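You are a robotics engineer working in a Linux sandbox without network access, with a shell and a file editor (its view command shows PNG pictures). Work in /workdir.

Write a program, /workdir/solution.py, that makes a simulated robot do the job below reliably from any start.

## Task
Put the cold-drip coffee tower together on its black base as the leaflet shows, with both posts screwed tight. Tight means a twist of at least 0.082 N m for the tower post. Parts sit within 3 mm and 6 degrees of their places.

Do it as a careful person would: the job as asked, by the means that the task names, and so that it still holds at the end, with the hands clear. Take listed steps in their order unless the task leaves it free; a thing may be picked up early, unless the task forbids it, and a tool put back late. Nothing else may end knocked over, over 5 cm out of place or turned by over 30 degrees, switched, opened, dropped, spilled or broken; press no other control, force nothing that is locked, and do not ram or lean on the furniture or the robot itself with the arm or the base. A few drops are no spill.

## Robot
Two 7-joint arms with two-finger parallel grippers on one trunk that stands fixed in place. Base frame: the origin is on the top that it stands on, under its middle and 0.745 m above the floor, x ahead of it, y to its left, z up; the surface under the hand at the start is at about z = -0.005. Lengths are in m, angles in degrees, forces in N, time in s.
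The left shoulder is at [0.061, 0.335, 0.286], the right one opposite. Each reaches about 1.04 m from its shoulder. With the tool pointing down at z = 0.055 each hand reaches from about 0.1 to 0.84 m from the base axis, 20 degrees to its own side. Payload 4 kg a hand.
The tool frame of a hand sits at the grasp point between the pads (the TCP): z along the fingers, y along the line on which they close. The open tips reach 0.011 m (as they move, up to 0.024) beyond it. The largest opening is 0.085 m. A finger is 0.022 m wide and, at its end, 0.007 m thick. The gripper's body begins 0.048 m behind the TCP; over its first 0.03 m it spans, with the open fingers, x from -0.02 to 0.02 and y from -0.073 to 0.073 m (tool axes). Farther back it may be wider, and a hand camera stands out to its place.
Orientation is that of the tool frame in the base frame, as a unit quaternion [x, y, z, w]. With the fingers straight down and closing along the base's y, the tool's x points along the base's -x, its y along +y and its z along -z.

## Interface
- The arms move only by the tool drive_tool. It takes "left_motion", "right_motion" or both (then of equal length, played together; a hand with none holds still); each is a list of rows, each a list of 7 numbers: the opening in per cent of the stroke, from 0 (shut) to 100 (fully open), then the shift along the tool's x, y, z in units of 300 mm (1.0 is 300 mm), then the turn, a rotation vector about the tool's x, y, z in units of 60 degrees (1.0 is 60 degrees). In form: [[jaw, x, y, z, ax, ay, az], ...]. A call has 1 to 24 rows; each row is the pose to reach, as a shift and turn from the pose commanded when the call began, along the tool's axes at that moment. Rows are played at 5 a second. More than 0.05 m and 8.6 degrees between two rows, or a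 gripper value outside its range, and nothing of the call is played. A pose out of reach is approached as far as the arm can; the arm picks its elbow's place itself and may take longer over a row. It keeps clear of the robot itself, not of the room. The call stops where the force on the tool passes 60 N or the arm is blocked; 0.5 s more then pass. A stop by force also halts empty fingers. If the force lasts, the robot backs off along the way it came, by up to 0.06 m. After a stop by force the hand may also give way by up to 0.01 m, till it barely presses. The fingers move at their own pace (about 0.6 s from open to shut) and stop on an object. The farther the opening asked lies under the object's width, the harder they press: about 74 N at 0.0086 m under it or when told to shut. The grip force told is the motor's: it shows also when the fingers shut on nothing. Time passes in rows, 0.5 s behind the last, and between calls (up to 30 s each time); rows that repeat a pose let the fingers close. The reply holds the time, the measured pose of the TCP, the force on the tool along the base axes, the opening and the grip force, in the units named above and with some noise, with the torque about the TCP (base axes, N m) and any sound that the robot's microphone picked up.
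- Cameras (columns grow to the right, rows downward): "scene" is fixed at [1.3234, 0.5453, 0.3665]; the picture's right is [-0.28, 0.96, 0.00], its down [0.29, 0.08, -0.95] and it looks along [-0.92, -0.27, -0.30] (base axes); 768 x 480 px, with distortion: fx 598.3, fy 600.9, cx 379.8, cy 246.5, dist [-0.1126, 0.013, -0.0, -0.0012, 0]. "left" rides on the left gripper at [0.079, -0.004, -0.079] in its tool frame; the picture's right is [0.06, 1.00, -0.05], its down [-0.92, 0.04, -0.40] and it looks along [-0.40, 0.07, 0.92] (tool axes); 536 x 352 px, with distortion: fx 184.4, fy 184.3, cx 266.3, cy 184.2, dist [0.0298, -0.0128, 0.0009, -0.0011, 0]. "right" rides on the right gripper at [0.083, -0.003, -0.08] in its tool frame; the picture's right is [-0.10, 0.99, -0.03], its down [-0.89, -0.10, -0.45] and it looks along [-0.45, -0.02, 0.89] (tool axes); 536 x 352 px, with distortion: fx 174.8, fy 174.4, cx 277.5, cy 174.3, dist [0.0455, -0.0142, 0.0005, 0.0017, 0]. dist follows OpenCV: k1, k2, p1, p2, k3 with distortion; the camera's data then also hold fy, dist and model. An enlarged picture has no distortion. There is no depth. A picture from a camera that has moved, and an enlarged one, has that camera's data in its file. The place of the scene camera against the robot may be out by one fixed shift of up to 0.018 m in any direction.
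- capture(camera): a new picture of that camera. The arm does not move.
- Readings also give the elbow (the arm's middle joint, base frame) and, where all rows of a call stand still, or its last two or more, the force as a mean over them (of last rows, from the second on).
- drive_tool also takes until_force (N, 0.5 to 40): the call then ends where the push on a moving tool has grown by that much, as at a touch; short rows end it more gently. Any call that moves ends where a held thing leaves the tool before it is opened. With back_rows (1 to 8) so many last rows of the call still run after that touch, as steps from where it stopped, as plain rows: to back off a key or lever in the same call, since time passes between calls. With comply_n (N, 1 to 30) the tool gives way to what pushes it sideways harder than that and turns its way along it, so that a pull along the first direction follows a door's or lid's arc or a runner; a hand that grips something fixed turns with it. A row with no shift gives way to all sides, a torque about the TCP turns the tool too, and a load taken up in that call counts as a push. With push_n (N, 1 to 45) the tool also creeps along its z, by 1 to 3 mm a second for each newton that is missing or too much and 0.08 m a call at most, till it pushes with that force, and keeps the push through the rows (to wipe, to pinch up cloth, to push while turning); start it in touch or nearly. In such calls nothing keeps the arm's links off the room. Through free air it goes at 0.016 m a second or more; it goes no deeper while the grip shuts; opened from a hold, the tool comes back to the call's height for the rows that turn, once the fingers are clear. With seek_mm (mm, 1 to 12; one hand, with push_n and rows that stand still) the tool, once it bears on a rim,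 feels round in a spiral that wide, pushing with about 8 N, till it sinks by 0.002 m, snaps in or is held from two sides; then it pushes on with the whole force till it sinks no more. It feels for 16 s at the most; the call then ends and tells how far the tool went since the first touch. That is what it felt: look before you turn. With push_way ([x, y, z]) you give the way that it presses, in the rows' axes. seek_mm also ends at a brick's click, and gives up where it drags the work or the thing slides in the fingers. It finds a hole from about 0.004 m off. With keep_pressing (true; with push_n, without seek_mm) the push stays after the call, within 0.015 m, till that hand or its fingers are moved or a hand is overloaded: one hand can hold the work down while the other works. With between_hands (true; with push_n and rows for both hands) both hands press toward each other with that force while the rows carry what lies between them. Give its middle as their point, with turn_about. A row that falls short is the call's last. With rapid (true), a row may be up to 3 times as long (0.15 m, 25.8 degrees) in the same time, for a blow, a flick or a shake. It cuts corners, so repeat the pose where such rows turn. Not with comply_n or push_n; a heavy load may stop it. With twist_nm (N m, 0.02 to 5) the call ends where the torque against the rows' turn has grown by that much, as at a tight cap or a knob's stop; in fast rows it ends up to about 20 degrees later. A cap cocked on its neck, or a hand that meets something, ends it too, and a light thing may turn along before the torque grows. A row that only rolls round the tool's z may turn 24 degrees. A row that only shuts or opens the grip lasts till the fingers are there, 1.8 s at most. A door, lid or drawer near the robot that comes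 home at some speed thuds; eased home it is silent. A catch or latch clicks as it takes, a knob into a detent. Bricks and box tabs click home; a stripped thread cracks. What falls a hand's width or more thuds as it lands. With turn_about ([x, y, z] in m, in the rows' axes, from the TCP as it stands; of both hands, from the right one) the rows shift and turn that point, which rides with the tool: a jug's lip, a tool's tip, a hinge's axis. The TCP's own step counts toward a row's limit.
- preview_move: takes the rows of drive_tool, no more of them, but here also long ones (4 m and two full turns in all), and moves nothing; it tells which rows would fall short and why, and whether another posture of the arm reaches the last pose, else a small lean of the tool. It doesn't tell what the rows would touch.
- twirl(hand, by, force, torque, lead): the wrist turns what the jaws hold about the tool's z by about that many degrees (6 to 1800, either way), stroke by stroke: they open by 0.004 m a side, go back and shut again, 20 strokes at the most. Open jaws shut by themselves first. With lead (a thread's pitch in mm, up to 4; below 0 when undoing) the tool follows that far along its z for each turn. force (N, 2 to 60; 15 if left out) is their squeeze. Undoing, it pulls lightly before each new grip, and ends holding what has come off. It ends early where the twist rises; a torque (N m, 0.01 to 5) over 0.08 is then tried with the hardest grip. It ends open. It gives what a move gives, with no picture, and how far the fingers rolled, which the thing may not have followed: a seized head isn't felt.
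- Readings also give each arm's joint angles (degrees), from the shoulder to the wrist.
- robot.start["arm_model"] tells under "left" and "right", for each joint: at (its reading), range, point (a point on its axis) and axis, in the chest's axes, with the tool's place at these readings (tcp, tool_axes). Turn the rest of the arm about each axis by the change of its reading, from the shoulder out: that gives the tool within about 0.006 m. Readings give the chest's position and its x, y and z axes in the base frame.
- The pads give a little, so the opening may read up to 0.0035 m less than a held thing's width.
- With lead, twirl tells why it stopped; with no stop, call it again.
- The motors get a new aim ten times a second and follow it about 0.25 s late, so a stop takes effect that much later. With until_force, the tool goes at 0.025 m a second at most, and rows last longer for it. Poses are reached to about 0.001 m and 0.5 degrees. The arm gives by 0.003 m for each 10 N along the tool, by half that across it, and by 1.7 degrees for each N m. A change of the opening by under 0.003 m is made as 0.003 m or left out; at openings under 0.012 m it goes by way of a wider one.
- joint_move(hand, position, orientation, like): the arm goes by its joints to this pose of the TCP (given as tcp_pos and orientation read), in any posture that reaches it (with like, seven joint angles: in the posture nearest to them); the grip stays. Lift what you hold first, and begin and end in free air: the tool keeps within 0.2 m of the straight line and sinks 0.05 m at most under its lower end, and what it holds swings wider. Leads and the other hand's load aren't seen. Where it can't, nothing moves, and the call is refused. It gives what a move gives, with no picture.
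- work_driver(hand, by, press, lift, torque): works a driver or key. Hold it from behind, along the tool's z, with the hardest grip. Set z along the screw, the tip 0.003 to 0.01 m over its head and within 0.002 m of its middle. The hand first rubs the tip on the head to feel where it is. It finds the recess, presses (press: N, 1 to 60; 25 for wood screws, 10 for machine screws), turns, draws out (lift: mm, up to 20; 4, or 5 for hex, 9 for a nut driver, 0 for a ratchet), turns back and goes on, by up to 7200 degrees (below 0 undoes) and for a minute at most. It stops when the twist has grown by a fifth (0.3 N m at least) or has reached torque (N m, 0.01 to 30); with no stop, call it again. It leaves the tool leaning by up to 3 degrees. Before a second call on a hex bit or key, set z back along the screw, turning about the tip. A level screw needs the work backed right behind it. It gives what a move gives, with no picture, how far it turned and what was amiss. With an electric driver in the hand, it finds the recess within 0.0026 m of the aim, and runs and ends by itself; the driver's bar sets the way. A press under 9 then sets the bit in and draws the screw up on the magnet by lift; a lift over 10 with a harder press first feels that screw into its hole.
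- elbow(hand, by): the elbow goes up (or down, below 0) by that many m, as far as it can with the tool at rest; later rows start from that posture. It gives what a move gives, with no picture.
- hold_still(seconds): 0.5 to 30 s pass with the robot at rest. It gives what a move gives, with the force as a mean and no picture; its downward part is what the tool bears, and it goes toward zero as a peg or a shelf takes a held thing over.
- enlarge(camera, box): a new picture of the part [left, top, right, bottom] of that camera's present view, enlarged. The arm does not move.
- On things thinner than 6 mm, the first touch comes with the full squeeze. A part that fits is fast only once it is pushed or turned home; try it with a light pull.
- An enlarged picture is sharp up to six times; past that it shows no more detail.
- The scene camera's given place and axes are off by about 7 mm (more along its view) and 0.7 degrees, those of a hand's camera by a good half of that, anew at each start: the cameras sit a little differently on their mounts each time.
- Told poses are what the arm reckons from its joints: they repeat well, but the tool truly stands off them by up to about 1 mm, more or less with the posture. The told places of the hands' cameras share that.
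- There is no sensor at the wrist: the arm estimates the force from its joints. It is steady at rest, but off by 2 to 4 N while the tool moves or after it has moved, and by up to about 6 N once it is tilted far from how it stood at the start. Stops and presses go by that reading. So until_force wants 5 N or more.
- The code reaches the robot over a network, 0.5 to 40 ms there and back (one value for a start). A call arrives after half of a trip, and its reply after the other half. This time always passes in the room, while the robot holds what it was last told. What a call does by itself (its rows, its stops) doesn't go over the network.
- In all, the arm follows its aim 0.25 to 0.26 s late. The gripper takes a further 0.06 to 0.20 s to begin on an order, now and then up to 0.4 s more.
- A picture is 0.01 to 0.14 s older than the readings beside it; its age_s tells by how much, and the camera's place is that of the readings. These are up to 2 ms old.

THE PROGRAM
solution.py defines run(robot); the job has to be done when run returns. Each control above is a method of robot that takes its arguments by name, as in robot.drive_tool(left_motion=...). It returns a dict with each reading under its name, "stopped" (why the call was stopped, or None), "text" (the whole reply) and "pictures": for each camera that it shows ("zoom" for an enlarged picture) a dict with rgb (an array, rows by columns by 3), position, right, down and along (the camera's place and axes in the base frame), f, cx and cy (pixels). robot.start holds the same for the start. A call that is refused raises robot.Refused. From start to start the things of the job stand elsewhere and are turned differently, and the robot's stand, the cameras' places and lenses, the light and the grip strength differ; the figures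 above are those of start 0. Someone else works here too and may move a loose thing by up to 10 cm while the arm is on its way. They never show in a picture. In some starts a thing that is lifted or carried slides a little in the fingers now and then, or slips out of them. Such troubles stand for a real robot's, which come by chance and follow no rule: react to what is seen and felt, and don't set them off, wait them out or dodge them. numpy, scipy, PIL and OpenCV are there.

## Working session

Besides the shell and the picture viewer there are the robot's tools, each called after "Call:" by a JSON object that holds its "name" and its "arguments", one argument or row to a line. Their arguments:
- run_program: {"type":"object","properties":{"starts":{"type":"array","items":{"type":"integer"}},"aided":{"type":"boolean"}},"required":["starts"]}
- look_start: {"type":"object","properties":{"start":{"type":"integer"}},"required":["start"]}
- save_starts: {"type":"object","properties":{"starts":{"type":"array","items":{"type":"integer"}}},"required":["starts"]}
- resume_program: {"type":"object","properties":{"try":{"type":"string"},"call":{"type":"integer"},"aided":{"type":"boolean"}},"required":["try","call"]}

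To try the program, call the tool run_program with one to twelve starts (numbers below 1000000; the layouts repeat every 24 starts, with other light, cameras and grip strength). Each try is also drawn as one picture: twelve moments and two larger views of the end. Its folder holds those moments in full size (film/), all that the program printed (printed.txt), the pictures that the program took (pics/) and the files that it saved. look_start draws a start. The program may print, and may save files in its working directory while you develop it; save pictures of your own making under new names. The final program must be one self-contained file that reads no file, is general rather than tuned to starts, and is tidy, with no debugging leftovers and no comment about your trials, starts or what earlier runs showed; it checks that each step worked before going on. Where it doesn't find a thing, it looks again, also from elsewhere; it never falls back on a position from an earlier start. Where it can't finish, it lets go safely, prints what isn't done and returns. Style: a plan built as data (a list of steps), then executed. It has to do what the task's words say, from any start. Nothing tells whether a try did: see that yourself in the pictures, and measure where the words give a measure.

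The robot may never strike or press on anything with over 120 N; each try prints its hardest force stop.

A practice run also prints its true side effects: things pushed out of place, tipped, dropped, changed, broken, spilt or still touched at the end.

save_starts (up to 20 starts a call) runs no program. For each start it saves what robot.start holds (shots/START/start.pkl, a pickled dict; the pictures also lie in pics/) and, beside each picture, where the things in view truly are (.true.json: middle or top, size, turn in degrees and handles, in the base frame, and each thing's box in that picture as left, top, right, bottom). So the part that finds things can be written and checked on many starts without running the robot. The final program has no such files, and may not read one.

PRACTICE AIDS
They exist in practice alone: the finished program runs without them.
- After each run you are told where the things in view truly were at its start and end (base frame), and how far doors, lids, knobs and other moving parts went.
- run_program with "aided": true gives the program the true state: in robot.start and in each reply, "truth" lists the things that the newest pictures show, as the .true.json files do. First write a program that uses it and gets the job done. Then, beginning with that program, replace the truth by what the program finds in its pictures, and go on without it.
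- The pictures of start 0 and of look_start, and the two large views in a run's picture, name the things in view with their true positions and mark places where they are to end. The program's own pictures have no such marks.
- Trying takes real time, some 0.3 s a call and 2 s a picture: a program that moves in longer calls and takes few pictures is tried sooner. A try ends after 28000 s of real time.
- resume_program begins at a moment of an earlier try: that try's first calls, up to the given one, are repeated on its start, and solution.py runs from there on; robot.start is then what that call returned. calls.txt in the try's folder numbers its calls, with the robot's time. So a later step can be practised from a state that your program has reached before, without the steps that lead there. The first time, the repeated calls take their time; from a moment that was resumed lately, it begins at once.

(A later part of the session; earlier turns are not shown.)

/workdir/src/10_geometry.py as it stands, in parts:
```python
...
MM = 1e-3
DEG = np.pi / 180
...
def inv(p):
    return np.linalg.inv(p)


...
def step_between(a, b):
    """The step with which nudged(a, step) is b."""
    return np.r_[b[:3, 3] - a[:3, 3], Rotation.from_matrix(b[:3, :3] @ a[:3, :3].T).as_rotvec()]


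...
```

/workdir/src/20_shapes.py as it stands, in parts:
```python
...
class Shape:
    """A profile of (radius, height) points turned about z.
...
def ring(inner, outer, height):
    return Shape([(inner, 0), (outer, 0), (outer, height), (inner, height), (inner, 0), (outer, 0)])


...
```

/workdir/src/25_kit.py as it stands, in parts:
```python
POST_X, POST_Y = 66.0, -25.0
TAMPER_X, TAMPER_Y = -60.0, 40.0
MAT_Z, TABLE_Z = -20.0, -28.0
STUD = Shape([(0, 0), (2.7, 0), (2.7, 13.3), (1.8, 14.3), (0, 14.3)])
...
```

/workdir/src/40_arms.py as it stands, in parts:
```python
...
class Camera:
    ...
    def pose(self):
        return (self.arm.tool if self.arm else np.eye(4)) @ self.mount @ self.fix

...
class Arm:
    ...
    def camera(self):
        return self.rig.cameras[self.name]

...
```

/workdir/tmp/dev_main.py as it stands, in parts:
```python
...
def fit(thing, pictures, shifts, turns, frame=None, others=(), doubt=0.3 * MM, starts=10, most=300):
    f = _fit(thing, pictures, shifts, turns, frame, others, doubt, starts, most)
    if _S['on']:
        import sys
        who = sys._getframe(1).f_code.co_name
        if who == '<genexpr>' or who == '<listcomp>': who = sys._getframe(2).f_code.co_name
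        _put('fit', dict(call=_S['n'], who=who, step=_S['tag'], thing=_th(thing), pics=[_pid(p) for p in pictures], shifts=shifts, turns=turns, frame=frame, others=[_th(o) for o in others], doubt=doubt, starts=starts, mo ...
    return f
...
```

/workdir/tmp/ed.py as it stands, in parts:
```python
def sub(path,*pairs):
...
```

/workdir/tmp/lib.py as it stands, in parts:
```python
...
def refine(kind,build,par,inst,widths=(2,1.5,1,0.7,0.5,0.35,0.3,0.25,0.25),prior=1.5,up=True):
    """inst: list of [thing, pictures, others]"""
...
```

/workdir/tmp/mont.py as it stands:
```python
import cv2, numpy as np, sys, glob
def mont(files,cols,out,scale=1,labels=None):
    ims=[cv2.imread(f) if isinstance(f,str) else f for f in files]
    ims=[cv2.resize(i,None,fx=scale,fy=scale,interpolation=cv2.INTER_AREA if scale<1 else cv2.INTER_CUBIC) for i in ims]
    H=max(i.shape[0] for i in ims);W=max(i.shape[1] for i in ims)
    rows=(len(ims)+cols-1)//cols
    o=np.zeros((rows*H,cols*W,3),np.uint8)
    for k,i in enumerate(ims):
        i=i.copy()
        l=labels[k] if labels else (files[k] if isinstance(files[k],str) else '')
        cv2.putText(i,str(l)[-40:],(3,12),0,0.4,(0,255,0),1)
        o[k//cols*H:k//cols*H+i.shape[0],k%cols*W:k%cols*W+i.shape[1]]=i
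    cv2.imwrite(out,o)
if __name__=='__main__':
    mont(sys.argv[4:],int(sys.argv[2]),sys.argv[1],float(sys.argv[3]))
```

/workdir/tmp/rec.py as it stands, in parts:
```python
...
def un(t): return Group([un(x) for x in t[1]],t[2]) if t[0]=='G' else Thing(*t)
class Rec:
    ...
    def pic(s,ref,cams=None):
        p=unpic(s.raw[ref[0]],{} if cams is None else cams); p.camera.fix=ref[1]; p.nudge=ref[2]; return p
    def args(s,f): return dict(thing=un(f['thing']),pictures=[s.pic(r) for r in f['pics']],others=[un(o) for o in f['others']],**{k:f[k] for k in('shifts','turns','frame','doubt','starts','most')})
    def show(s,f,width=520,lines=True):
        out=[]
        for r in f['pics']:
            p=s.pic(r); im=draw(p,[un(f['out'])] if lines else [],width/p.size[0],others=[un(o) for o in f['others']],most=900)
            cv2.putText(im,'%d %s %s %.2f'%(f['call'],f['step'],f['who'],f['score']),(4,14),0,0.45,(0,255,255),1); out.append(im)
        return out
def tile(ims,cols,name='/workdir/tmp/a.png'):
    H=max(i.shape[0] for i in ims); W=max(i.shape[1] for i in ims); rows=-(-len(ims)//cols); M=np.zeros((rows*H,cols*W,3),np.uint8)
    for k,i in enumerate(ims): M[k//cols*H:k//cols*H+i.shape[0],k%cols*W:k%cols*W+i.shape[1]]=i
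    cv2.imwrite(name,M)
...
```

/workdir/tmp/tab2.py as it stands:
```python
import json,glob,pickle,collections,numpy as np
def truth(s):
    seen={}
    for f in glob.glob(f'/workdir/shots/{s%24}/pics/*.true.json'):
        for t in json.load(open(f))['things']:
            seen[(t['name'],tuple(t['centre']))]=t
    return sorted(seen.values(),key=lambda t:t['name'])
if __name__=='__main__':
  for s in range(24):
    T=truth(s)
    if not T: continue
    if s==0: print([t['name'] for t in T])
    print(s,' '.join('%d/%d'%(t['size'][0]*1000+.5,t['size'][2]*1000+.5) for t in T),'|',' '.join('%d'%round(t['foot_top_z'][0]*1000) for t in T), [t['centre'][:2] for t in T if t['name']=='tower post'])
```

View /workdir/runs/017_start0/film.png

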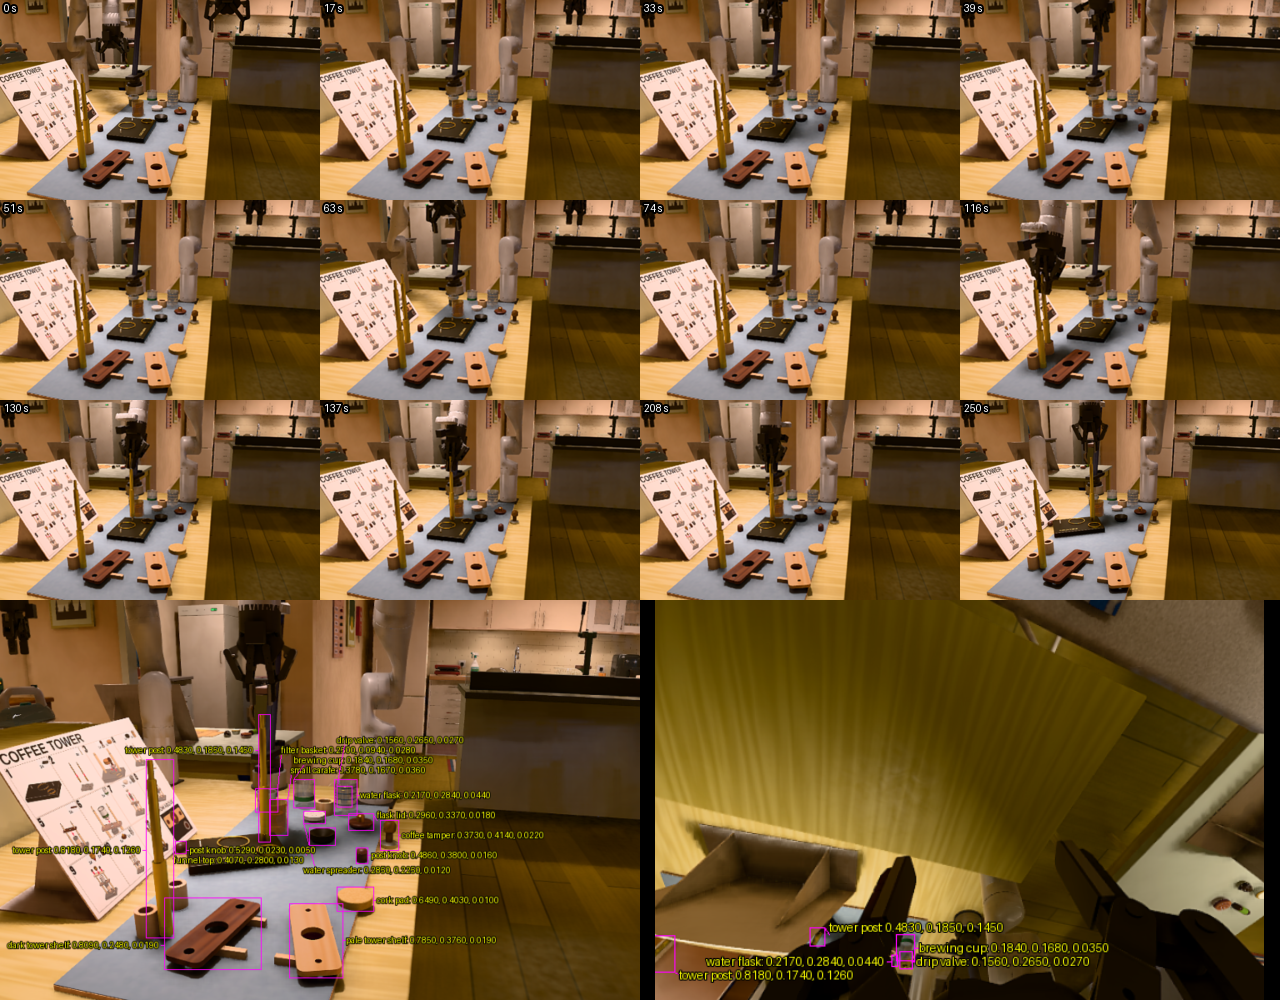

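```bash
cd /workdir && cat tmp/rec.py tmp/rep.py tmp/ed.py; grep -A1 twirl runs/017_start0/replies.txt | cut -c1-1500
```

```text
from lib import *
import copy
def un(t): return Group([un(x) for x in t[1]],t[2]) if t[0]=='G' else Thing(*t)
class Rec:
    def __init__(s,run):
        s.dir=sorted(glob.glob(f'/workdir/runs/{run}'))[-1]; f=open(s.dir+'/rec.pkl','rb'); s.raw={}; s.fits=[]; s.states={}; s.cache={}
        while 1:
            try: r=pickle.load(f)
            except Exception: break
            if r[0]=='pic': s.raw[r[1]]=r[2]
            elif r[0]=='fit': s.fits.append(r[1])
            elif r[0]=='state': s.states[r[1]]=r[2]
            elif r[0]=='start': s.start=r[1]
            elif r[0]=='survey': s.survey=r[1:]
    def pic(s,ref,cams=None):
        p=unpic(s.raw[ref[0]],{} if cams is None else cams); p.camera.fix=ref[1]; p.nudge=ref[2]; return p
    def args(s,f): return dict(thing=un(f['thing']),pictures=[s.pic(r) for r in f['pics']],others=[un(o) for o in f['others']],**{k:f[k] for k in('shifts','turns','frame','doubt','starts','most')})
    def show(s,f,width=520,lines=True):
        out=[]
        for r in f['pics']:
            p=s.pic(r); im=draw(p,[un(f['out'])] if lines else [],width/p.size[0],others=[un(o) for o in f['others']],most=900)
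            cv2.putText(im,'%d %s %s %.2f'%(f['call'],f['step'],f['who'],f['score']),(4,14),0,0.45,(0,255,255),1); out.append(im)
        return out
def tile(ims,cols,name='/workdir/tmp/a.png'):
    H=max(i.shape[0] for i in ims); W=max(i.shape[1] for i in ims); rows=-(-len(ims)//cols); M=np.zeros((rows*H,cols*W,3),np.uint8)
    for k,i in enumerate(ims): M[k//cols*H:k//cols*H+i.shape[0],k%cols*W:k%cols*W+i.shape[1]]=i
    cv2.imwrite(name,M)
if __name__=='__main__':
    R=Rec(sys.argv[1]); who=sys.argv[2].split(','); calls=[int(a) for a in sys.argv[3:]]
    ims=[im for f in R.fits if f['call'] in calls and (f['who'] in who or who==['all']) for im in R.show(f,int(os.environ.get('W',520)),not os.environ.get('RAW'))]
    tile(ims,int(os.environ.get('C',3)))
from cmds import *
for n,name,k,r in parse(sys.argv[1]):
    if int(sys.argv[2])<=n<=int(sys.argv[3]):
        h=k.pop('hand',None) or ('left' if 'left_motion' in k else 'right'); m=k.pop(h+'_motion',(0,[]))
        extra={a:b for a,b in r.items() if not a.startswith(('left','right','chest','t'))}
        print(n,h[0],name[:5],r['t'],m[0],np.round(m[1],1).tolist(),{a:b for a,b in k.items() if a!='push_way'} or '',np.round(np.array(r[h+'_tcp_pos'])/MM,1).tolist(),'F',r[h+'_wrist_force'],'M',r[h+'_moment'],'w %.1f'%(r[h+'_grip_width']/MM),r[h+'_grasp_force'],str(extra or '')[:int(os.environ.get('L',60))])
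def sub(path,*pairs):
    p='/workdir/src/'+path if not path.startswith('/') else path
    import glob
    p=glob.glob(p+'*')[0]; s=open(p).read()
    for a,b in zip(pairs[::2],pairs[1::2]):
        if isinstance(a,tuple):
            assert s.count(a[0])==1,(a[0],s.count(a[0])); i=s.index(a[0]); j=s.index(a[1],i+len(a[0])) if a[1] else len(s); s=s[:i]+b+s[j:]
        else:
            assert s.count(a)==1,(a,s.count(a)); s=s.replace(a,b)
    open(p,'w').write(s)
[118] twirl {'hand': 'left', 'by': 900, 'force': 20, 'torque': 0.15, 'lead': 1.25} 
    t: 208.0 | left_tcp_pos: [0.4818, 0.1849, 0.2333] | left_orientation: [0.142, 0.99, 0.001, 0.007] | left_wrist_force: [-0.8, -1.1, 0.6] | left_mean force: [-0.98, -1.17, 0.38] | left_moment: [0.2, -0.1, 0.07] | left_grip_width: 0.02 | left_grasp_force: 0.0 | left_joint angles: [-18.8, 35.2, -61.8, 91.8, 32.7, 72.1, 147.5] | left_elbow: [0.282, 0.4151, 0.6329] | right_tcp_pos: [0.2704, -0.6195, 0.3999] | right_orientation: [0.865, -0.502, -0.001, 0.002] | right_wrist_force: [-1.1, -0.8, 0.4] | right_mean force: [-1.1, -0.85, 0.25] | right_moment: [0.16, -0.36, -0.11] | right_grip_width: 0.0851 | right_grasp_force: 0.1 | right_joint angles: [-60.0, 6.2, -6.9, 83.0, 1.0, 90.9, -7.1] | right_elbow: [0.0781, -0.3712, 0.7039] | chest position: [0.0002, 0.0001, 0.2858] | chest axes: [[1.0, 0.0, 0.0], [0.0, 1.0, 0.0], [0.0, 0.0, 1.0]] | fingers rolled: 900.0 | strokes: 6
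[119] twirl {'hand': 'left', 'by': 900, 'force': 20, 'torque': 0.15, 'lead': 1.25} 
    t: 247.2 | left_tcp_pos: [0.4818, 0.1836, 0.2317] | left_orientation: [-0.099, 0.995, 0.0, 0.005] | left_wrist_force: [-1.6, 1.6, 0.6] | left_mean force: [-1.71, 1.46, 0.71] | left_moment: [-0.11, -0.21, 0.08] | left_grip_width: 0.0196 | left_grasp_force: 0.0 | left_joint angles: [-17.2, 34.3, -59.1, 91.6, 31.1, 71.4, 121.1] | left_elbow: [0.28, 0.407, 0.636] | right_tcp_pos: [0.2704, -0.6195, 0.4] | right_orientation: [0.865, -0.502, -0.001, 0.002] | right_wrist_force: [-1.1, -1.0, 0.4] | right_mean force: [-1.11, -0.83, 0.27] | right_moment: [0.15, -0.35, -0.11] | right_grip_width: 0.0851 | right_grasp_force: 0.1 | right_joint angles: [-59.9, 6.2, -6.9, 83.0, 1.0, 90.9, -7.1] | right_elbow: [0.0781, -0.3712, 0.7039] | chest position: [0.0002, 0.0001, 0.2858] | chest axes: [[1.0, 0.0, 0.0], [0.0, 1.0, 0.0], [0.0, 0.0, 1.0]] | fingers rolled: 322.0 | strokes: 4 | stopped: the twist at the wrist rose to the torque asked for
```

```bash
cd /workdir/tmp && rm -f a.png; W=640 C=2 python - <<'E'
from rec import *
R=Rec('017_start20')
ims=[]
for c in (170,195,209):
    f=[f for f in R.fits if f['call']==c and f['who']=='weigh_up'][-1]
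    ims+=R.show(f,640)
tile(ims,2)
E
L=200 python rep.py 017_start20 162 176 | cut -c1-260
```

```text
162 r drive 321.3 1 [26.0, -0.9, -0.2, -0.2, 0.1, 0.2, -0.0]  [570.2, -332.9, 214.0] F [0.1, 0.3, -1.7] M [-0.09, -0.05, 0.14] w 25.6 0.0 
163 r drive 322.2 1 [9.0, 0.0, 0.0, 0.0, -0.0, -0.0, -0.0]  [570.2, -332.9, 213.9] F [-0.5, 0.3, -1.8] M [-0.1, -0.1, 0.02] w 13.2 23.9 
164 r drive 323.9 6 [9.0, 0.2, 0.3, -55.1, -0.0, 0.2, -0.2]  [570.1, -332.8, 269.1] F [1.3, 0.1, -2.8] M [-0.2, 0.2, 0.12] w 13.2 21.5 
165 r drive 326.6 10 [9.0, -85.6, -189.6, -57.3, 0.5, -0.4, -29.6]  [481.8, -143.7, 324.7] F [1.1, -0.5, -1.7] M [0.01, 0.16, 0.32] w 13.2 21.4 
166 r drive 327.7 3 [9.0, -0.1, 0.2, 60.1, -0.1, -0.0, 0.0]  [481.8, -144.4, 265.1] F [1.2, 1.3, -1.4] M [-0.36, 0.31, 0.1] w 13.2 21.0 
171 r drive 329.3 3 [9.0, -0.3, -18.0, 15.6, -0.2, 0.1, 0.0]  [474.8, -128.6, 257.1] F [1.3, -1.4, 12.2] M [-0.09, 0.25, 0.25] w 13.6 22.7 
172 r drive 330.5 3 [9.0, -4.5, -2.7, -0.4, -0.0, 0.2, -0.0]  [469.1, -128.6, 256.7] F [1.2, 0.0, 10.3] M [-0.28, -0.04, 0.2] w 13.6 22.9 
173 r drive 331.6 3 [9.0, -0.2, -0.1, 7.8, 0.0, -0.1, 0.1]  [470.4, -128.0, 252.9] F [2.2, -0.5, 17.2] M [-0.42, 0.18, 0.11] w 13.6 23.1 
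174 r drive 332.7 3 [9.0, -1.4, -1.2, -0.4, -0.1, 0.2, 0.1]  [468.2, -127.8, 252.8] F [2.0, -0.3, 16.1] M [-0.5, 0.09, -0.06] w 13.6 23.1 
175 r drive 333.8 3 [9.0, -0.4, 0.5, 0.1, -0.0, -0.1, -0.1]  [468.0, -128.6, 252.5] F [2.4, -1.1, 15.6] M [-0.24, 0.28, 0.18] w 13.6 23.1 
176 r drive 334.9 3 [9.0, -0.2, -0.1, 3.6, -0.0, 0.1, 0.0]  [468.5, -129.0, 249.9] F [2.5, -0.4, 18.2] M [-0.51, 0.06, 0.04] w 13.6 22.8 
```

View /workdir/tmp/a.png

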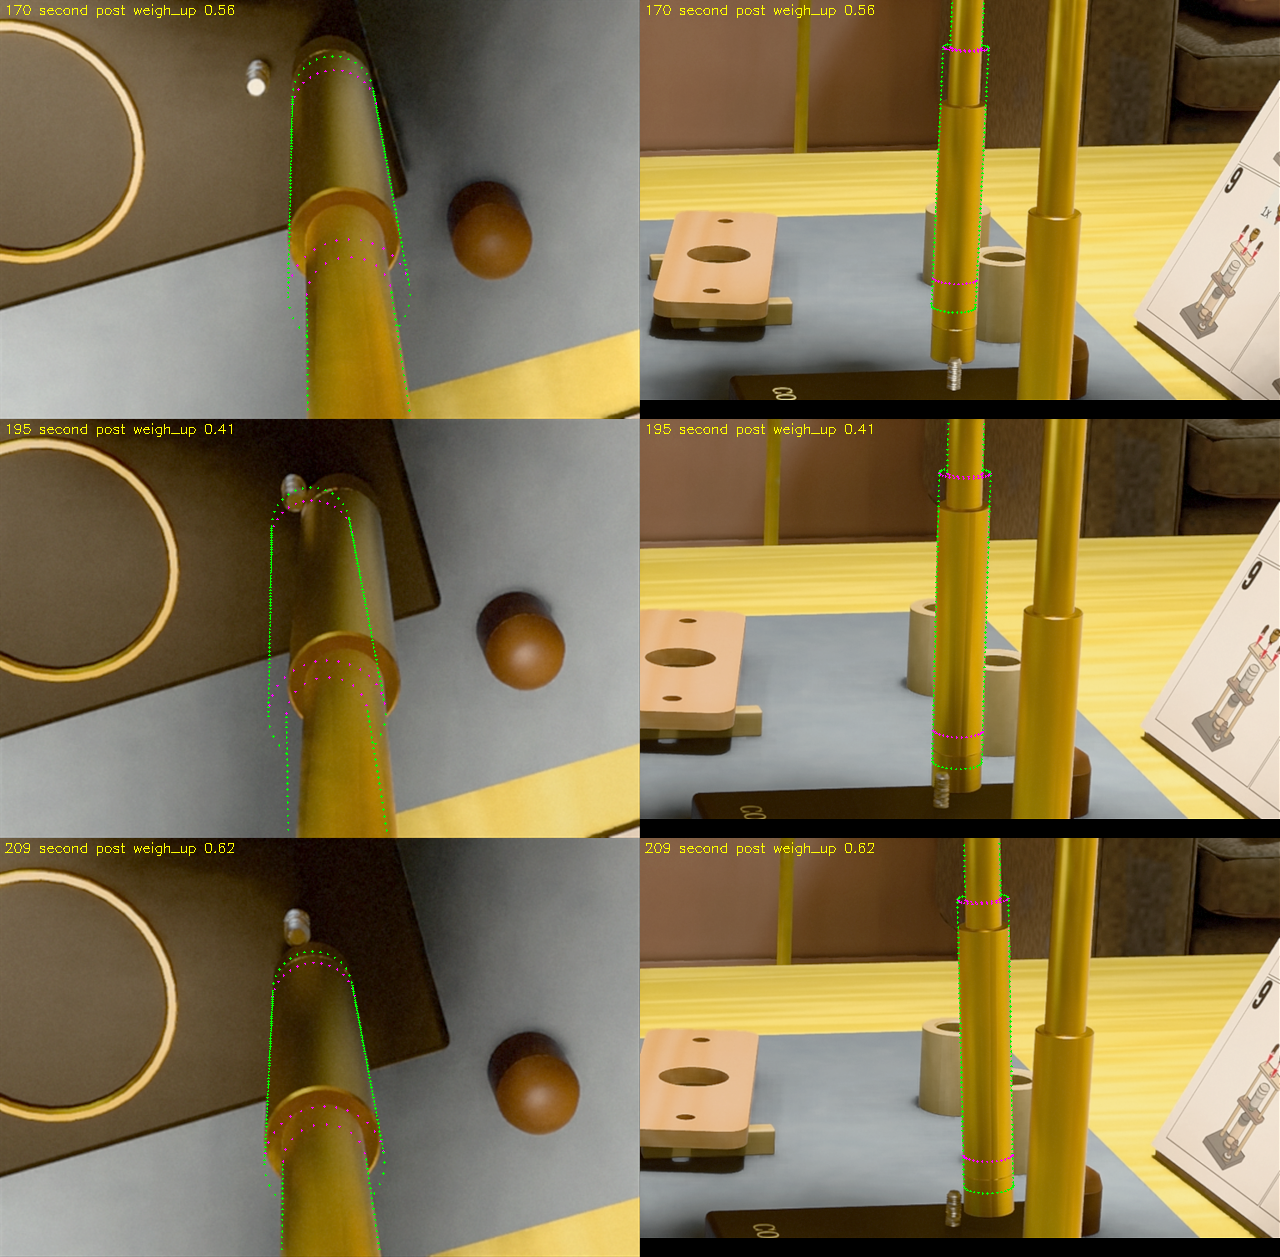

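```bash
cd /workdir/tmp && rm -f a.png; python - <<'E'
from rec import *
R=Rec('017_start2')
ims=[]
for c in (243,244,258,259):
    f=[f for f in R.fits if f['call']==c and f['who']=='views'][-1]
    ims+=R.show(f,760)
tile(ims,2)
E
cat lib.py models.py | head -150
```

```text
import os,sys,glob,json,pickle,time
os.environ.setdefault('OMP_NUM_THREADS','1'); os.environ.setdefault('OPENBLAS_NUM_THREADS','1')
sys.path.insert(0,'/workdir/tmp')
from mont import mont
from tab2 import truth
from dev import load, rect
for _f in sorted(glob.glob('/workdir/src/[0-8]*.py')): exec(compile(open(_f).read(),_f,'exec'))
np.set_printoptions(precision=2,suppress=True,linewidth=160)
NAMES={'cork pad':'cork pad','coffee tamper':'tamper','small carafe':'carafe','funnel top':'funnel','dark tower shelf':'dark shelf','pale tower shelf':'pale shelf','brewing cup':'cup','filter basket':'basket','water spreader':'spreader','post knob':'knob','drip valve':'valve','water flask':'flask','flask lid':'lid','tower post':'post','base':'base'}
class Cam:
    def __init__(s,name): s.name=name; s.arm=name!='scene'; s.fix=np.eye(4); s.doubt=[10]*3+[0.7]*3 if name=='scene' else [3]*3+[0.4]*3
def true_things(s,scale):
    out=[]
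    for t in truth(s):
        k=NAMES[t['name']]; th=Thing(k,shift(*t['centre'])@turn('z',t['yaw'])@shift(*(-SHAPES[k].middle*scale)),scale); th.tilt=t['tilt']; out.append(th)
    return out
def draw(pic,things,zoom=1,crop=None,others=(),gamma=0.7,most=400,size=None):
    im=(255*(pic.rgb[:,:,::-1]/255.)**gamma).astype(np.uint8); o=np.zeros(2)
    if crop is not None:
        u=pic.pixels(crop.skin()); c=(u.min(0)+u.max(0))/2; h=(u.max(0)-u.min(0)).max()*0.6+4
        zoom=(size or 300)/(2*h); o=c-h; W=H=size or 300
    else: W,H=(pic.size*zoom).astype(int)
    im=cv2.warpAffine(im,np.array([[zoom,0,-o[0]*zoom],[0,zoom,-o[1]*zoom]]),(W,H),flags=cv2.INTER_CUBIC)
    for t in things:
        P,T,w=t.outline(pic.eye,most); sh=pic.shows(P,[x for x in others if x is not t])
        for u,ww,s_ in zip((pic.pixels(P)-o)*zoom,w,sh):
            if 0<=u[0]<W-1 and 0<=u[1]<H-1 and s_: cv2.circle(im,(int(u[0]*16),int(u[1]*16)),12,(0,255,0) if ww==1 else (255,0,255),-1,cv2.LINE_8,4)
    return im
SC={int(k):v*MM for k,v in json.load(open('/workdir/tmp/scales.json')).items()}
def refine(kind,build,par,inst,widths=(2,1.5,1,0.7,0.5,0.35,0.3,0.25,0.25),prior=1.5,up=True):
    """inst: list of [thing, pictures, others]"""
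    from scipy.spatial import cKDTree
    names=list(par); x0=np.array([par[n] for n in names],float)+np.random.rand(len(names))*3e-3; x=x0.copy(); n=len(x)
    mk=lambda x:build(**dict(zip(names,x)))
    for w in widths:
        SHAPES[kind]=sh=mk(x); tree=cKDTree(sh.edges[:,:3])
        keep=Shape._distance_field; Shape._distance_field=lambda s:None
        D=np.array([(mk(x+1e-6*e).edges[:,:3]-sh.edges[:,:3])/1e-6 for e in np.eye(n)]); Shape._distance_field=keep
        size=n+6*len(inst)+2*sum(len(i[1]) for i in inst); H=np.zeros((size,size)); g=np.zeros(size)
        H[range(n),range(n)]+=prior**-2; g[:n]-=(x-x0)*prior**-2; c=n+6*len(inst); sc=[]
        for k,I in enumerate(inst):
            I[0]=th=Thing(kind,I[0].pose,I[0].scale); i6=np.arange(n+6*k,n+6*k+6)
            H[i6,i6]+=np.r_[[3*MM]*3,[(0.01 if up else 1)*DEG]*2,2*DEG]**-2.
            for p in I[1]:
                t=trace(th,p,3*w*MM,I[2],1500); ii=np.r_[np.arange(n),i6,c,c+1]; H[[c,c+1],[c,c+1]]+=(0.15*MM)**-2; c+=2
                if t is None: continue
                idx=tree.query(within(th.pose,t.points)/th.scale)[1]
                J=np.c_[np.einsum('pni,ni->np',D[:,idx],t.normals@th.pose[:3,:3])*th.scale,levers(t.normals,t.points-th.pose[:3,3]),t.across]
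                wd=np.hypot(w*MM,0.6*t.depth)[:,None]
                a=t.strength*np.exp(-0.5*(t.offsets/wd)**2); sc.append(a.max(1)@t.weight/t.weight.sum()); a=a**2; a/=a.sum(1,keepdims=True)+0.02; a*=(200*t.weight/((0.2*MM)**2+(0.6*t.depth)**2))[:,None]
                H[np.ix_(ii,ii)]+=(J.T*a.sum(1))@J; g[ii]+=J.T@(a*t.offsets).sum(1)
        d=np.linalg.solve(H,g); x+=d[:n]
        for k,I in enumerate(inst): I[0].pose=nudged(I[0].pose,d[n+6*k:n+6*k+6])
    SHAPES[kind]=mk(x)
    for I in inst: I[0]=Thing(kind,I[0].pose,I[0].scale)
    sd=np.sqrt(np.diag(inv(H)))[:n]
    print(kind,'score %.2f'%np.mean(sc),len(sc),', '.join('%s=%.2f%s'%(a,b,'?' if e>0.25 else '') for a,b,e in zip(names,x,sd)))
    par.update(zip(names,x))
def unpic(d,cams):
    rgb=cv2.imdecode(np.frombuffer(d['png'],np.uint8),1); T=d['told']
    c=cams.setdefault(d['camera'],Cam(d['camera'])); c.mount=d['mount']
    p=Picture(c,dict(right=T[:3,0],down=T[:3,1],along=T[:3,2],position=T[:3,3],f=d['f'],cx=d['centre'][0],cy=d['centre'][1],rgb=rgb,covered=np.unpackbits(d['covered'])[:rgb.shape[0]*rgb.shape[1]].reshape(rgb.shape[:2])>0),d['blockers'])
    p.d={k:v for k,v in d.items() if k not in('png','covered')}; p.tag=d.get('tag'); return p
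def survey(s):
    f=sorted(glob.glob(f'/workdir/runs/*_start{s}/survey.pkl'))[-1]; cams={}
    return [unpic(d,cams) for d in pickle.load(open(f,'rb'))],cams
def six(T): return step_between(np.eye(4),T)/([MM]*3+[DEG]*3)
class FakeRobot:
    class Refused(Exception): pass
    def __init__(s,n): s.start=pickle.load(open(f'/workdir/shots/{n}/start.pkl','rb'))
def start_pics(s):
    rig=Rig(FakeRobot(s)); out=[]
    for n,c in rig.cameras.items():
        d=dict(c.lens); K=np.array([[d['f'],0,d['cx']],[0,d['fy'],d['cy']],[0,0,1]]); K2=K.copy(); K2[1,1]=d['f']
        d['rgb']=cv2.undistort(d['rgb'],K,d['dist'],None,K2); out.append(Picture(c,d,c.blockers()))
    return out
ALL=[s for s in range(24) if s!=4]
QUIET=[False]
def note(*a):
    if not QUIET[0]: print(*[('%.2f'%x if isinstance(x,(float,np.floating)) else x) for x in a])
from lib import *
def stud(sr,sh): return Shape([(0,0),(sr,0),(sr,sh-1),(sr-0.9,sh),(0,sh)])
M={
'base':(lambda a,b,t,c,py,px,r1,r2,h1,tx,ty,r3,r4,h2,sr,sh:Shape([(0,-t),(2,-t),(2,-c),(2-c,0),(0,0)],stretch=(a-2,b-2),extras=[(ring(r1,r2,h1),0,py),(ring(r3,r4,h2),tx,ty),(stud(sr,sh),-px,py),(stud(sr,sh),px,py)]),
  dict(a=94,b=69,t=19,c=0.8,py=-25,px=66,r1=30.3,r2=33,h1=3.5,tx=-60,ty=40,r3=21.2,r4=24,h2=5,sr=2.9,sh=14)),
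'post':(lambda r1,z1,r2,z2,r3,c,h:Shape([(0,0),(r1,0),(r1,z1),(r2,z1),(r2,z2),(r3,z2),(r3,h-c),(r3-c,h),(0,h)]),dict(r1=9.7,z1=115,r2=6.7,z2=230,r3=3.85,c=.7,h=256)),
'cork pad':(lambda r,h,c:Shape([(0,0),(r,0),(r,h-c),(r-c,h),(0,h)]),dict(r=29,h=14,c=.6)),
'tamper':(lambda r1,z1,r2,z2,r3,z3,z4,r4,h:Shape([(0,0),(r1,0),(r1,z1),(r2,z1),(r2,z2),(r3,z3),(r3,z4),(r4,h),(0,h)]),dict(r1=20,z1=7,r2=7.9,z2=29,r3=14,z3=35,z4=49,r4=9,h=55.5)),
'carafe':(lambda r,h,ri,b:Shape([(0,0),(r,0),(r,h),(ri,h),(ri,b),(0,b)],clear=True),dict(r=27,h=68,ri=24.4,b=4)),
'funnel':(lambda r0,r1,z1,r2,h,r3,z2:Shape([(r0,0),(r1,0),(r1,z1),(r2,z1),(r2,h),(r3,h),(r0,z2),(r0,0)]),dict(r0=5,r1=23.5,z1=8,r2=28,h=20,r3=24,z2=3.5)),
'dark shelf':(lambda l,w,h,c,x,r1,r2:slab(l,w,h,c,bores=[(-x,r1),(0,r2),(x,r1)]),dict(l=172,w=56,h=8,c=10.5,x=66,r1=7,r2=16.5)),
'pale shelf':(lambda l,w,h,c,x,r1,r2:slab(l,w,h,c,bores=[(-x,r1),(0,r2),(x,r1)]),dict(l=172,w=56,h=8,c=10.5,x=66,r1=4.2,r2=16.5)),
'cup':(lambda r1,z1,r2,h,ri,b,rb,b1,b2:Shape([(0,0),(r1,0),(r1,z1),(r2,z1),(r2,h),(ri,h),(ri,b),(0,b)],marks=[(rb,b1),(rb,b2)],clear=True),dict(r1=16,z1=15,r2=27,h=66,ri=25,b=18,rb=27.4,b1=19,b2=31)),
'basket':(lambda r1,z1,r2,h,ri,b:Shape([(0,0),(r1,0),(r1,z1),(r2,z1),(r2,h),(ri,h),(ri-1,b),(0,b)]),dict(r1=23.6,z1=40,r2=28,h=52,ri=23,b=2)),
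'spreader':(lambda r1,z1,r2,c,h:Shape([(0,0),(r1,0),(r1,z1),(r2,z1),(r2,h-c),(r2-c,h),(0,h)]),dict(r1=22,z1=7,r2=27,c=.6,h=18)),
'valve':(lambda r0,r1,z1,r2,z2,r3,z3,r4,r5,r6,z6,z7,h:Shape([(0,0),(r0,0),(r1,z1),(r2,z1),(r2,z2),(r3,z2),(r3,z3),(r4,z3),(r4,h),(r5,h),(r6,z6),(r6,z7),(0,z7)]),dict(r0=1.8,r1=4.2,z1=11,r2=9,z2=21,r3=16,z3=29,r4=21,r5=12.3,r6=11,z6=48.5,z7=34,h=50)),
'knob':(lambda r,z1,r2,z2,r3,h:Shape([(0,0),(r,0),(r,z1),(r2,z2),(r3,h),(0,h)]),dict(r=11,z1=18.5,r2=9.4,z2=24,r3=5.9,h=27)),
'flask':(lambda r1,z1,r2,ri,b,rb,b1,db,e,h:Shape([(0,0),(r1,0),(r1,z1),(r2,z1),(r2,h),(ri,h),(ri,b),(0,b)],marks=[(rb,b1+db*k+s*e) for k in range(4) for s in(-1,1)],clear=True),dict(r1=10.3,z1=17,r2=28,ri=25.8,b=20,rb=28.2,b1=32,db=14,e=1,h=85)),
'lid':(lambda r1,z1,r2,z2,r3,z3,r4,z4,r5,h:Shape([(0,0),(r1,0),(r1,z1),(r2,z1),(r2,z2),(r3,z3),(r4,z3),(r4,z4),(r5,h),(0,h)]),dict(r1=25,z1=7.7,r2=29,z2=11.8,r3=27,z3=14,r4=9.9,z4=28,r5=7,h=31)),
}
```

View /workdir/tmp/a.png

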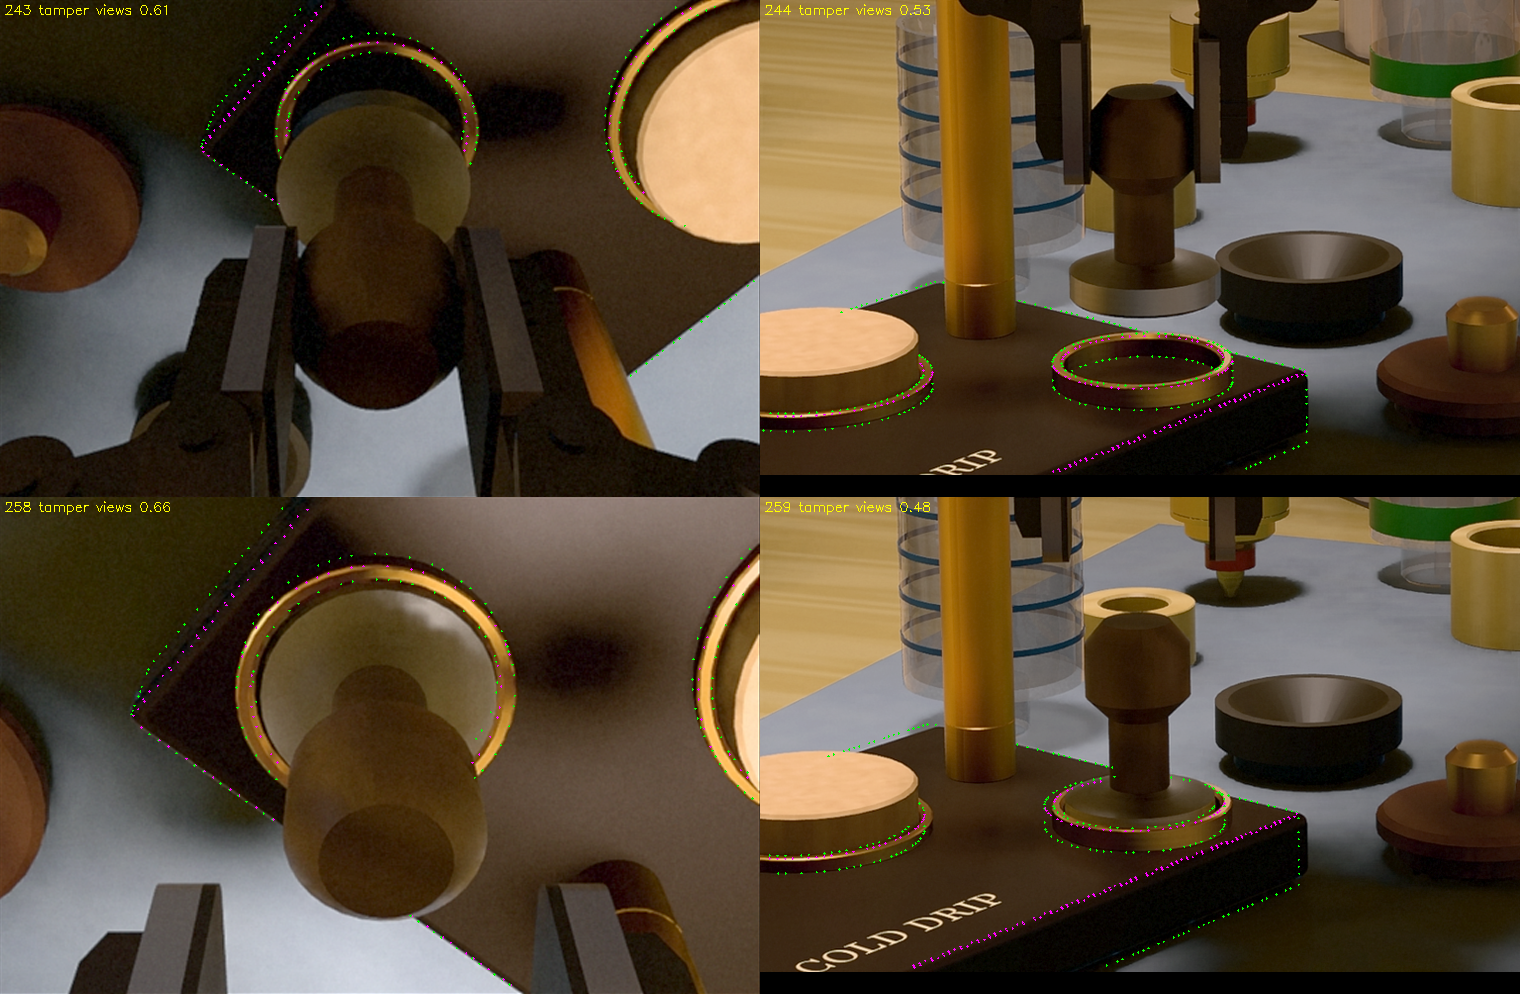

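```bash
cd /workdir/tmp && rm -f a.png; python - <<'E'
from rec import *
R=Rec('017_start2')
ims=[]
def crop(c,who,box,k=0,z=4):
    f=[f for f in R.fits if f['call']==c and f['who']==who][-1]; p=R.pic(f['pics'][k])
    im=(255*(p.rgb[:,:,::-1]/255.)**0.5).astype(np.uint8)[box[1]:box[3],box[0]:box[2]]
    return cv2.resize(im,None,fx=z,fy=z,interpolation=cv2.INTER_CUBIC)
ims=[crop(244,'views',(280,310,580,470),z=2.6),crop(244,'views',(0,270,300,440),z=2.6)]
R=Rec('017_start20')
ims+=[crop(209,'views',(300,380,560,480),z=3),crop(137,'views',(200,300,560,480),z=2.2)]
tile(ims,2)
E
```

```text
(no output)
```

View /workdir/tmp/a.png

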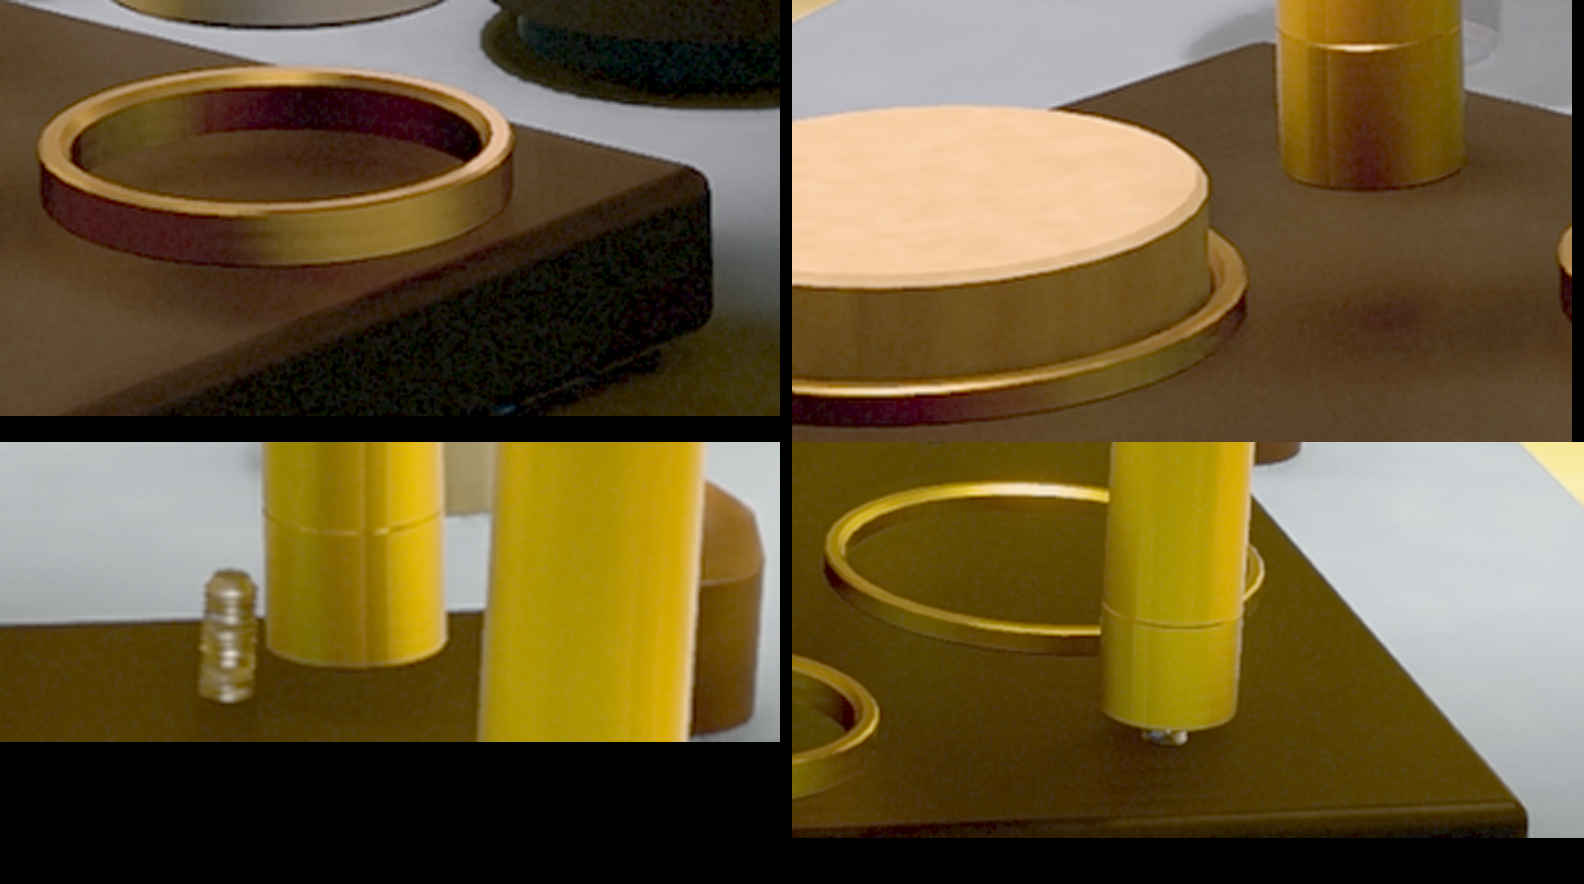

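```bash
cd /workdir/tmp && cat > refbase.py <<'E'
from rec import *
inst=[]
for run in ('017_start2','017_start18','017_start20','017_start0'):
    R=Rec(run); prev=None
    for f in R.fits:
        if f['who']=='follow_tower' and f['score']>0.55 and f['shifts'][0]==1:
            inst.append([un(f['out']).members[0],[R.pic(r) for r in f['pics']],[un(o) for o in f['others']]])
        if f['who']=='views' and f['score']>0.52 and f['out'][1][0][0]=='base' and f['seen']>0.25:
            g=un(f['out']); inst.append([g.members[0],[R.pic(r) for r in f['pics']],[un(o) for o in f['others']]+g.members[1:]])
print(len(inst))
def rg(r1,r2,h,c): return Shape([(r1,0),(r2,0),(r2,h),(r1+c,h),(r1,h-c),(r1,0),(r2,0)])
def stud(sr,sh,sc): return Shape([(0,0),(sr,0),(sr,sh-sc),(sr-sc,sh),(0,sh)])
mk=lambda a,b,t,c,cb,py,px,r1,r2,h1,c1,tx,ty,r3,r4,h2,c2,sr,sh,sc:Shape([(0,-t),(3-cb,-t),(3,cb-t),(3,-c),(3-c,0),(0,0)],stretch=(a-3,b-3),extras=[(rg(r1,r2,h1,c1),0,py),(rg(r3,r4,h2,c2),tx,ty),(stud(sr,sh,sc),-px,py),(stud(sr,sh,sc),px,py)])
par=dict(a=94.6,b=69.6,t=20,c=1.6,cb=1.6,py=-25,px=66,r1=30.4,r2=33,h1=4,c1=1,tx=-60,ty=40,r3=21.2,r4=24,h2=6,c2=1,sr=2.9,sh=14,sc=1.1)
t=time.time(); refine('base',mk,par,inst,widths=(1,0.7,0.5,0.35,0.3,0.25,0.25)); print(time.time()-t)
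E
python refbase.py
```

```text
43
base score 0.69 43 a=94.77, b=69.83, t=20.97, c=2.20, cb=-0.17, py=-25.07, px=66.04, r1=30.02, r2=32.81, h1=3.84, c1=0.88, tx=-60.09, ty=39.94, r3=20.92, r4=23.84, h2=5.89, c2=0.95, sr=2.94, sh=13.89, sc=0.96
6.196349143981934
```

```bash
cd /workdir/tmp && python - <<'E'
from ed import sub
sub('20_shapes',('def ring(','def slab'),'''def ring(inner, outer, height, bevel=0.0):
    lip = [(inner + bevel, height)] if bevel else []
    return Shape([(inner, 0), (outer, 0), (outer, height), *lip, (inner, height - bevel), (inner, 0), (outer, 0)])


''')
sub('25_kit',('STUD = ','    "post"'),'''STUD = Shape([(0, 0), (2.95, 0), (2.95, 12.9), (2, 13.9), (0, 13.9)])
SHAPES = {
    "base": Shape([(0, MAT_Z), (3, MAT_Z), (3, -2.2), (0.8, 0), (0, 0)], stretch=(91.8, 66.8),
                  extras=[(ring(30, 32.85, 3.9, 0.9), 0, POST_Y), (ring(20.95, 23.85, 5.9, 0.9), TAMPER_X, TAMPER_Y),
                          (STUD, -POST_X, POST_Y), (STUD, POST_X, POST_Y)]),
''','(28.9, 14), (0, 14)]','(28.9, 13), (27.9, 14), (0, 14)]')
E
cat > refit.py <<'E'
from rec import *
who=sys.argv[1].split(',')
for run in sys.argv[2:]:
    R=Rec(run)
    for f in R.fits:
        if f['who'] in who:
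            a=R.args(f); g=fit(**a); fr=f['frame'] if f['frame'] is not None else pose(at=a['thing'].middle)
            d=lambda t:step_between(fr,t.pose@inv(a['thing'].pose)@fr)/([MM]*3+[DEG]*3)
            print(run,f['call'],f['step'],f['who'],a['pictures'][0].camera.name,'%.2f'%f['score'],d(un(f['out'])),'%.2f %.2f'%(g.score,g.seen),d(g.thing))
E
python refit.py views 017_start2 | cut -c12-
```

```text
106 first post views right 0.72 [-0.75  0.12  0.32  0.   -0.   -0.16] 0.79 0.30 [-0.64 -0.21  0.34 -0.   -0.   -0.14]
107 first post views scene 0.72 [ 0.13  0.27  0.03  0.   -0.    0.  ] 0.79 0.17 [-0.3  -0.34  0.51  0.   -0.    0.  ]
120 first post views right 0.71 [-0.77 -0.    0.22  0.01 -0.   -0.06] 0.73 0.35 [-0.53 -0.29  0.15 -0.    0.   -0.04]
121 first post views scene 0.61 [-0.04  0.02  0.2   0.   -0.    0.  ] 0.75 0.38 [-0.36 -0.44  0.55  0.   -0.    0.  ]
135 tighten first post views right 0.66 [ 1.    0.46 -0.04 -0.01 -0.   -0.63] 0.72 0.32 [ 1.07  0.53 -0.14 -0.01  0.   -0.83]
136 tighten first post views scene 0.60 [-0.15 -0.28 -0.    0.   -0.    0.  ] 0.70 0.44 [-0.11 -0.18  0.07  0.   -0.    0.  ]
153 second post views right 0.74 [-0.42 -0.68  0.13  0.   -0.    0.03] 0.79 0.19 [-0.68 -0.4   0.12  0.    0.    0.02]
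154 second post views scene 0.61 [-0.22 -0.33  0.18  0.   -0.    0.  ] 0.76 0.52 [-0.48 -0.69  0.49  0.   -0.    0.  ]
163 second post views right 0.72 [-0.34 -0.44  0.31  0.   -0.    0.08] 0.73 0.34 [-0.63 -0.16 -0.02  0.    0.    0.08]
164 second post views scene 0.56 [-0.21 -0.35  0.1   0.   -0.    0.  ] 0.74 0.51 [-0.45 -0.68  0.41  0.   -0.    0.  ]
178 tighten second post views right 0.68 [-0.    0.1   0.74  0.02 -0.    0.05] 0.71 0.30 [-0.1   0.39  0.23  0.02 -0.    0.07]
179 tighten second post views scene 0.54 [-0.39 -0.68  0.13  0.   -0.    0.  ] 0.73 0.51 [-0.54 -0.85  0.41  0.   -0.    0.  ]
201 cork pad views left 0.68 [-0.68  0.22  0.52  0.05  0.01 -0.03] 0.77 0.50 [-0.38  0.28  0.54  0.01 -0.    0.02]
202 cork pad views scene 0.52 [-0.12  0.    0.49  0.   -0.    0.  ] 0.64 0.62 [-0.24 -0.11  0.71  0.   -0.    0.  ]
219 cork pad views left 0.60 [-0.44  0.16  0.36  0.04  0.01 -0.07] 0.69 0.35 [-0.45  0.08  0.48  0.03 -0.01 -0.01]
220 cork pad views scene 0.53 [ 0.   0.1  0.2  0.  -0.   0. ] 0.64 0.59 [-0.29 -0.24  0.64  0.   -0.    0.  ]
243 tamper views left 0.61 [-0.62 -0.57 -0.62  0.   -0.03 -0.18] 0.61 0.30 [-0.15 -0.63  0.41 -0.01  0.01 -0.14]
244 tamper views scene 0.53 [-0.07  0.    0.29  0.   -0.    0.  ] 0.71 0.42 [-0.15 -0.04  0.52  0.   -0.    0.  ]
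258 tamper views left 0.66 [-0.48 -0.3   0.08 -0.01  0.01 -0.11] 0.63 0.29 [-0.88 -0.27 -0.01 -0.    0.   -0.05]
259 tamper views scene 0.48 [-1.06 -1.74  0.62  0.   -0.    0.  ] 0.63 0.40 [-0.17 -0.07  0.55  0.   -0.    0.  ]
278 carafe views left 0.59 [-0.67 -0.01 -0.7  -0.01 -0.02  0.06] 0.56 0.58 [-0.95  0.04  0.07 -0.01  0.   -0.05]
279 carafe views scene 0.61 [ 0.05  0.09  0.    0.   -0.    0.  ] 0.66 0.45 [-0.12 -0.02  0.45  0.   -0.    0.  ]
290 carafe views left 0.64 [-0.03 -0.41 -0.39  0.01 -0.01  0.04] 0.57 0.58 [-0.17 -0.37  0.28  0.02  0.02 -0.04]
291 carafe views scene 0.51 [-0.01 -0.08 -0.15  0.   -0.    0.  ] 0.61 0.49 [-0.15 -0.11  0.36  0.   -0.    0.  ]
```

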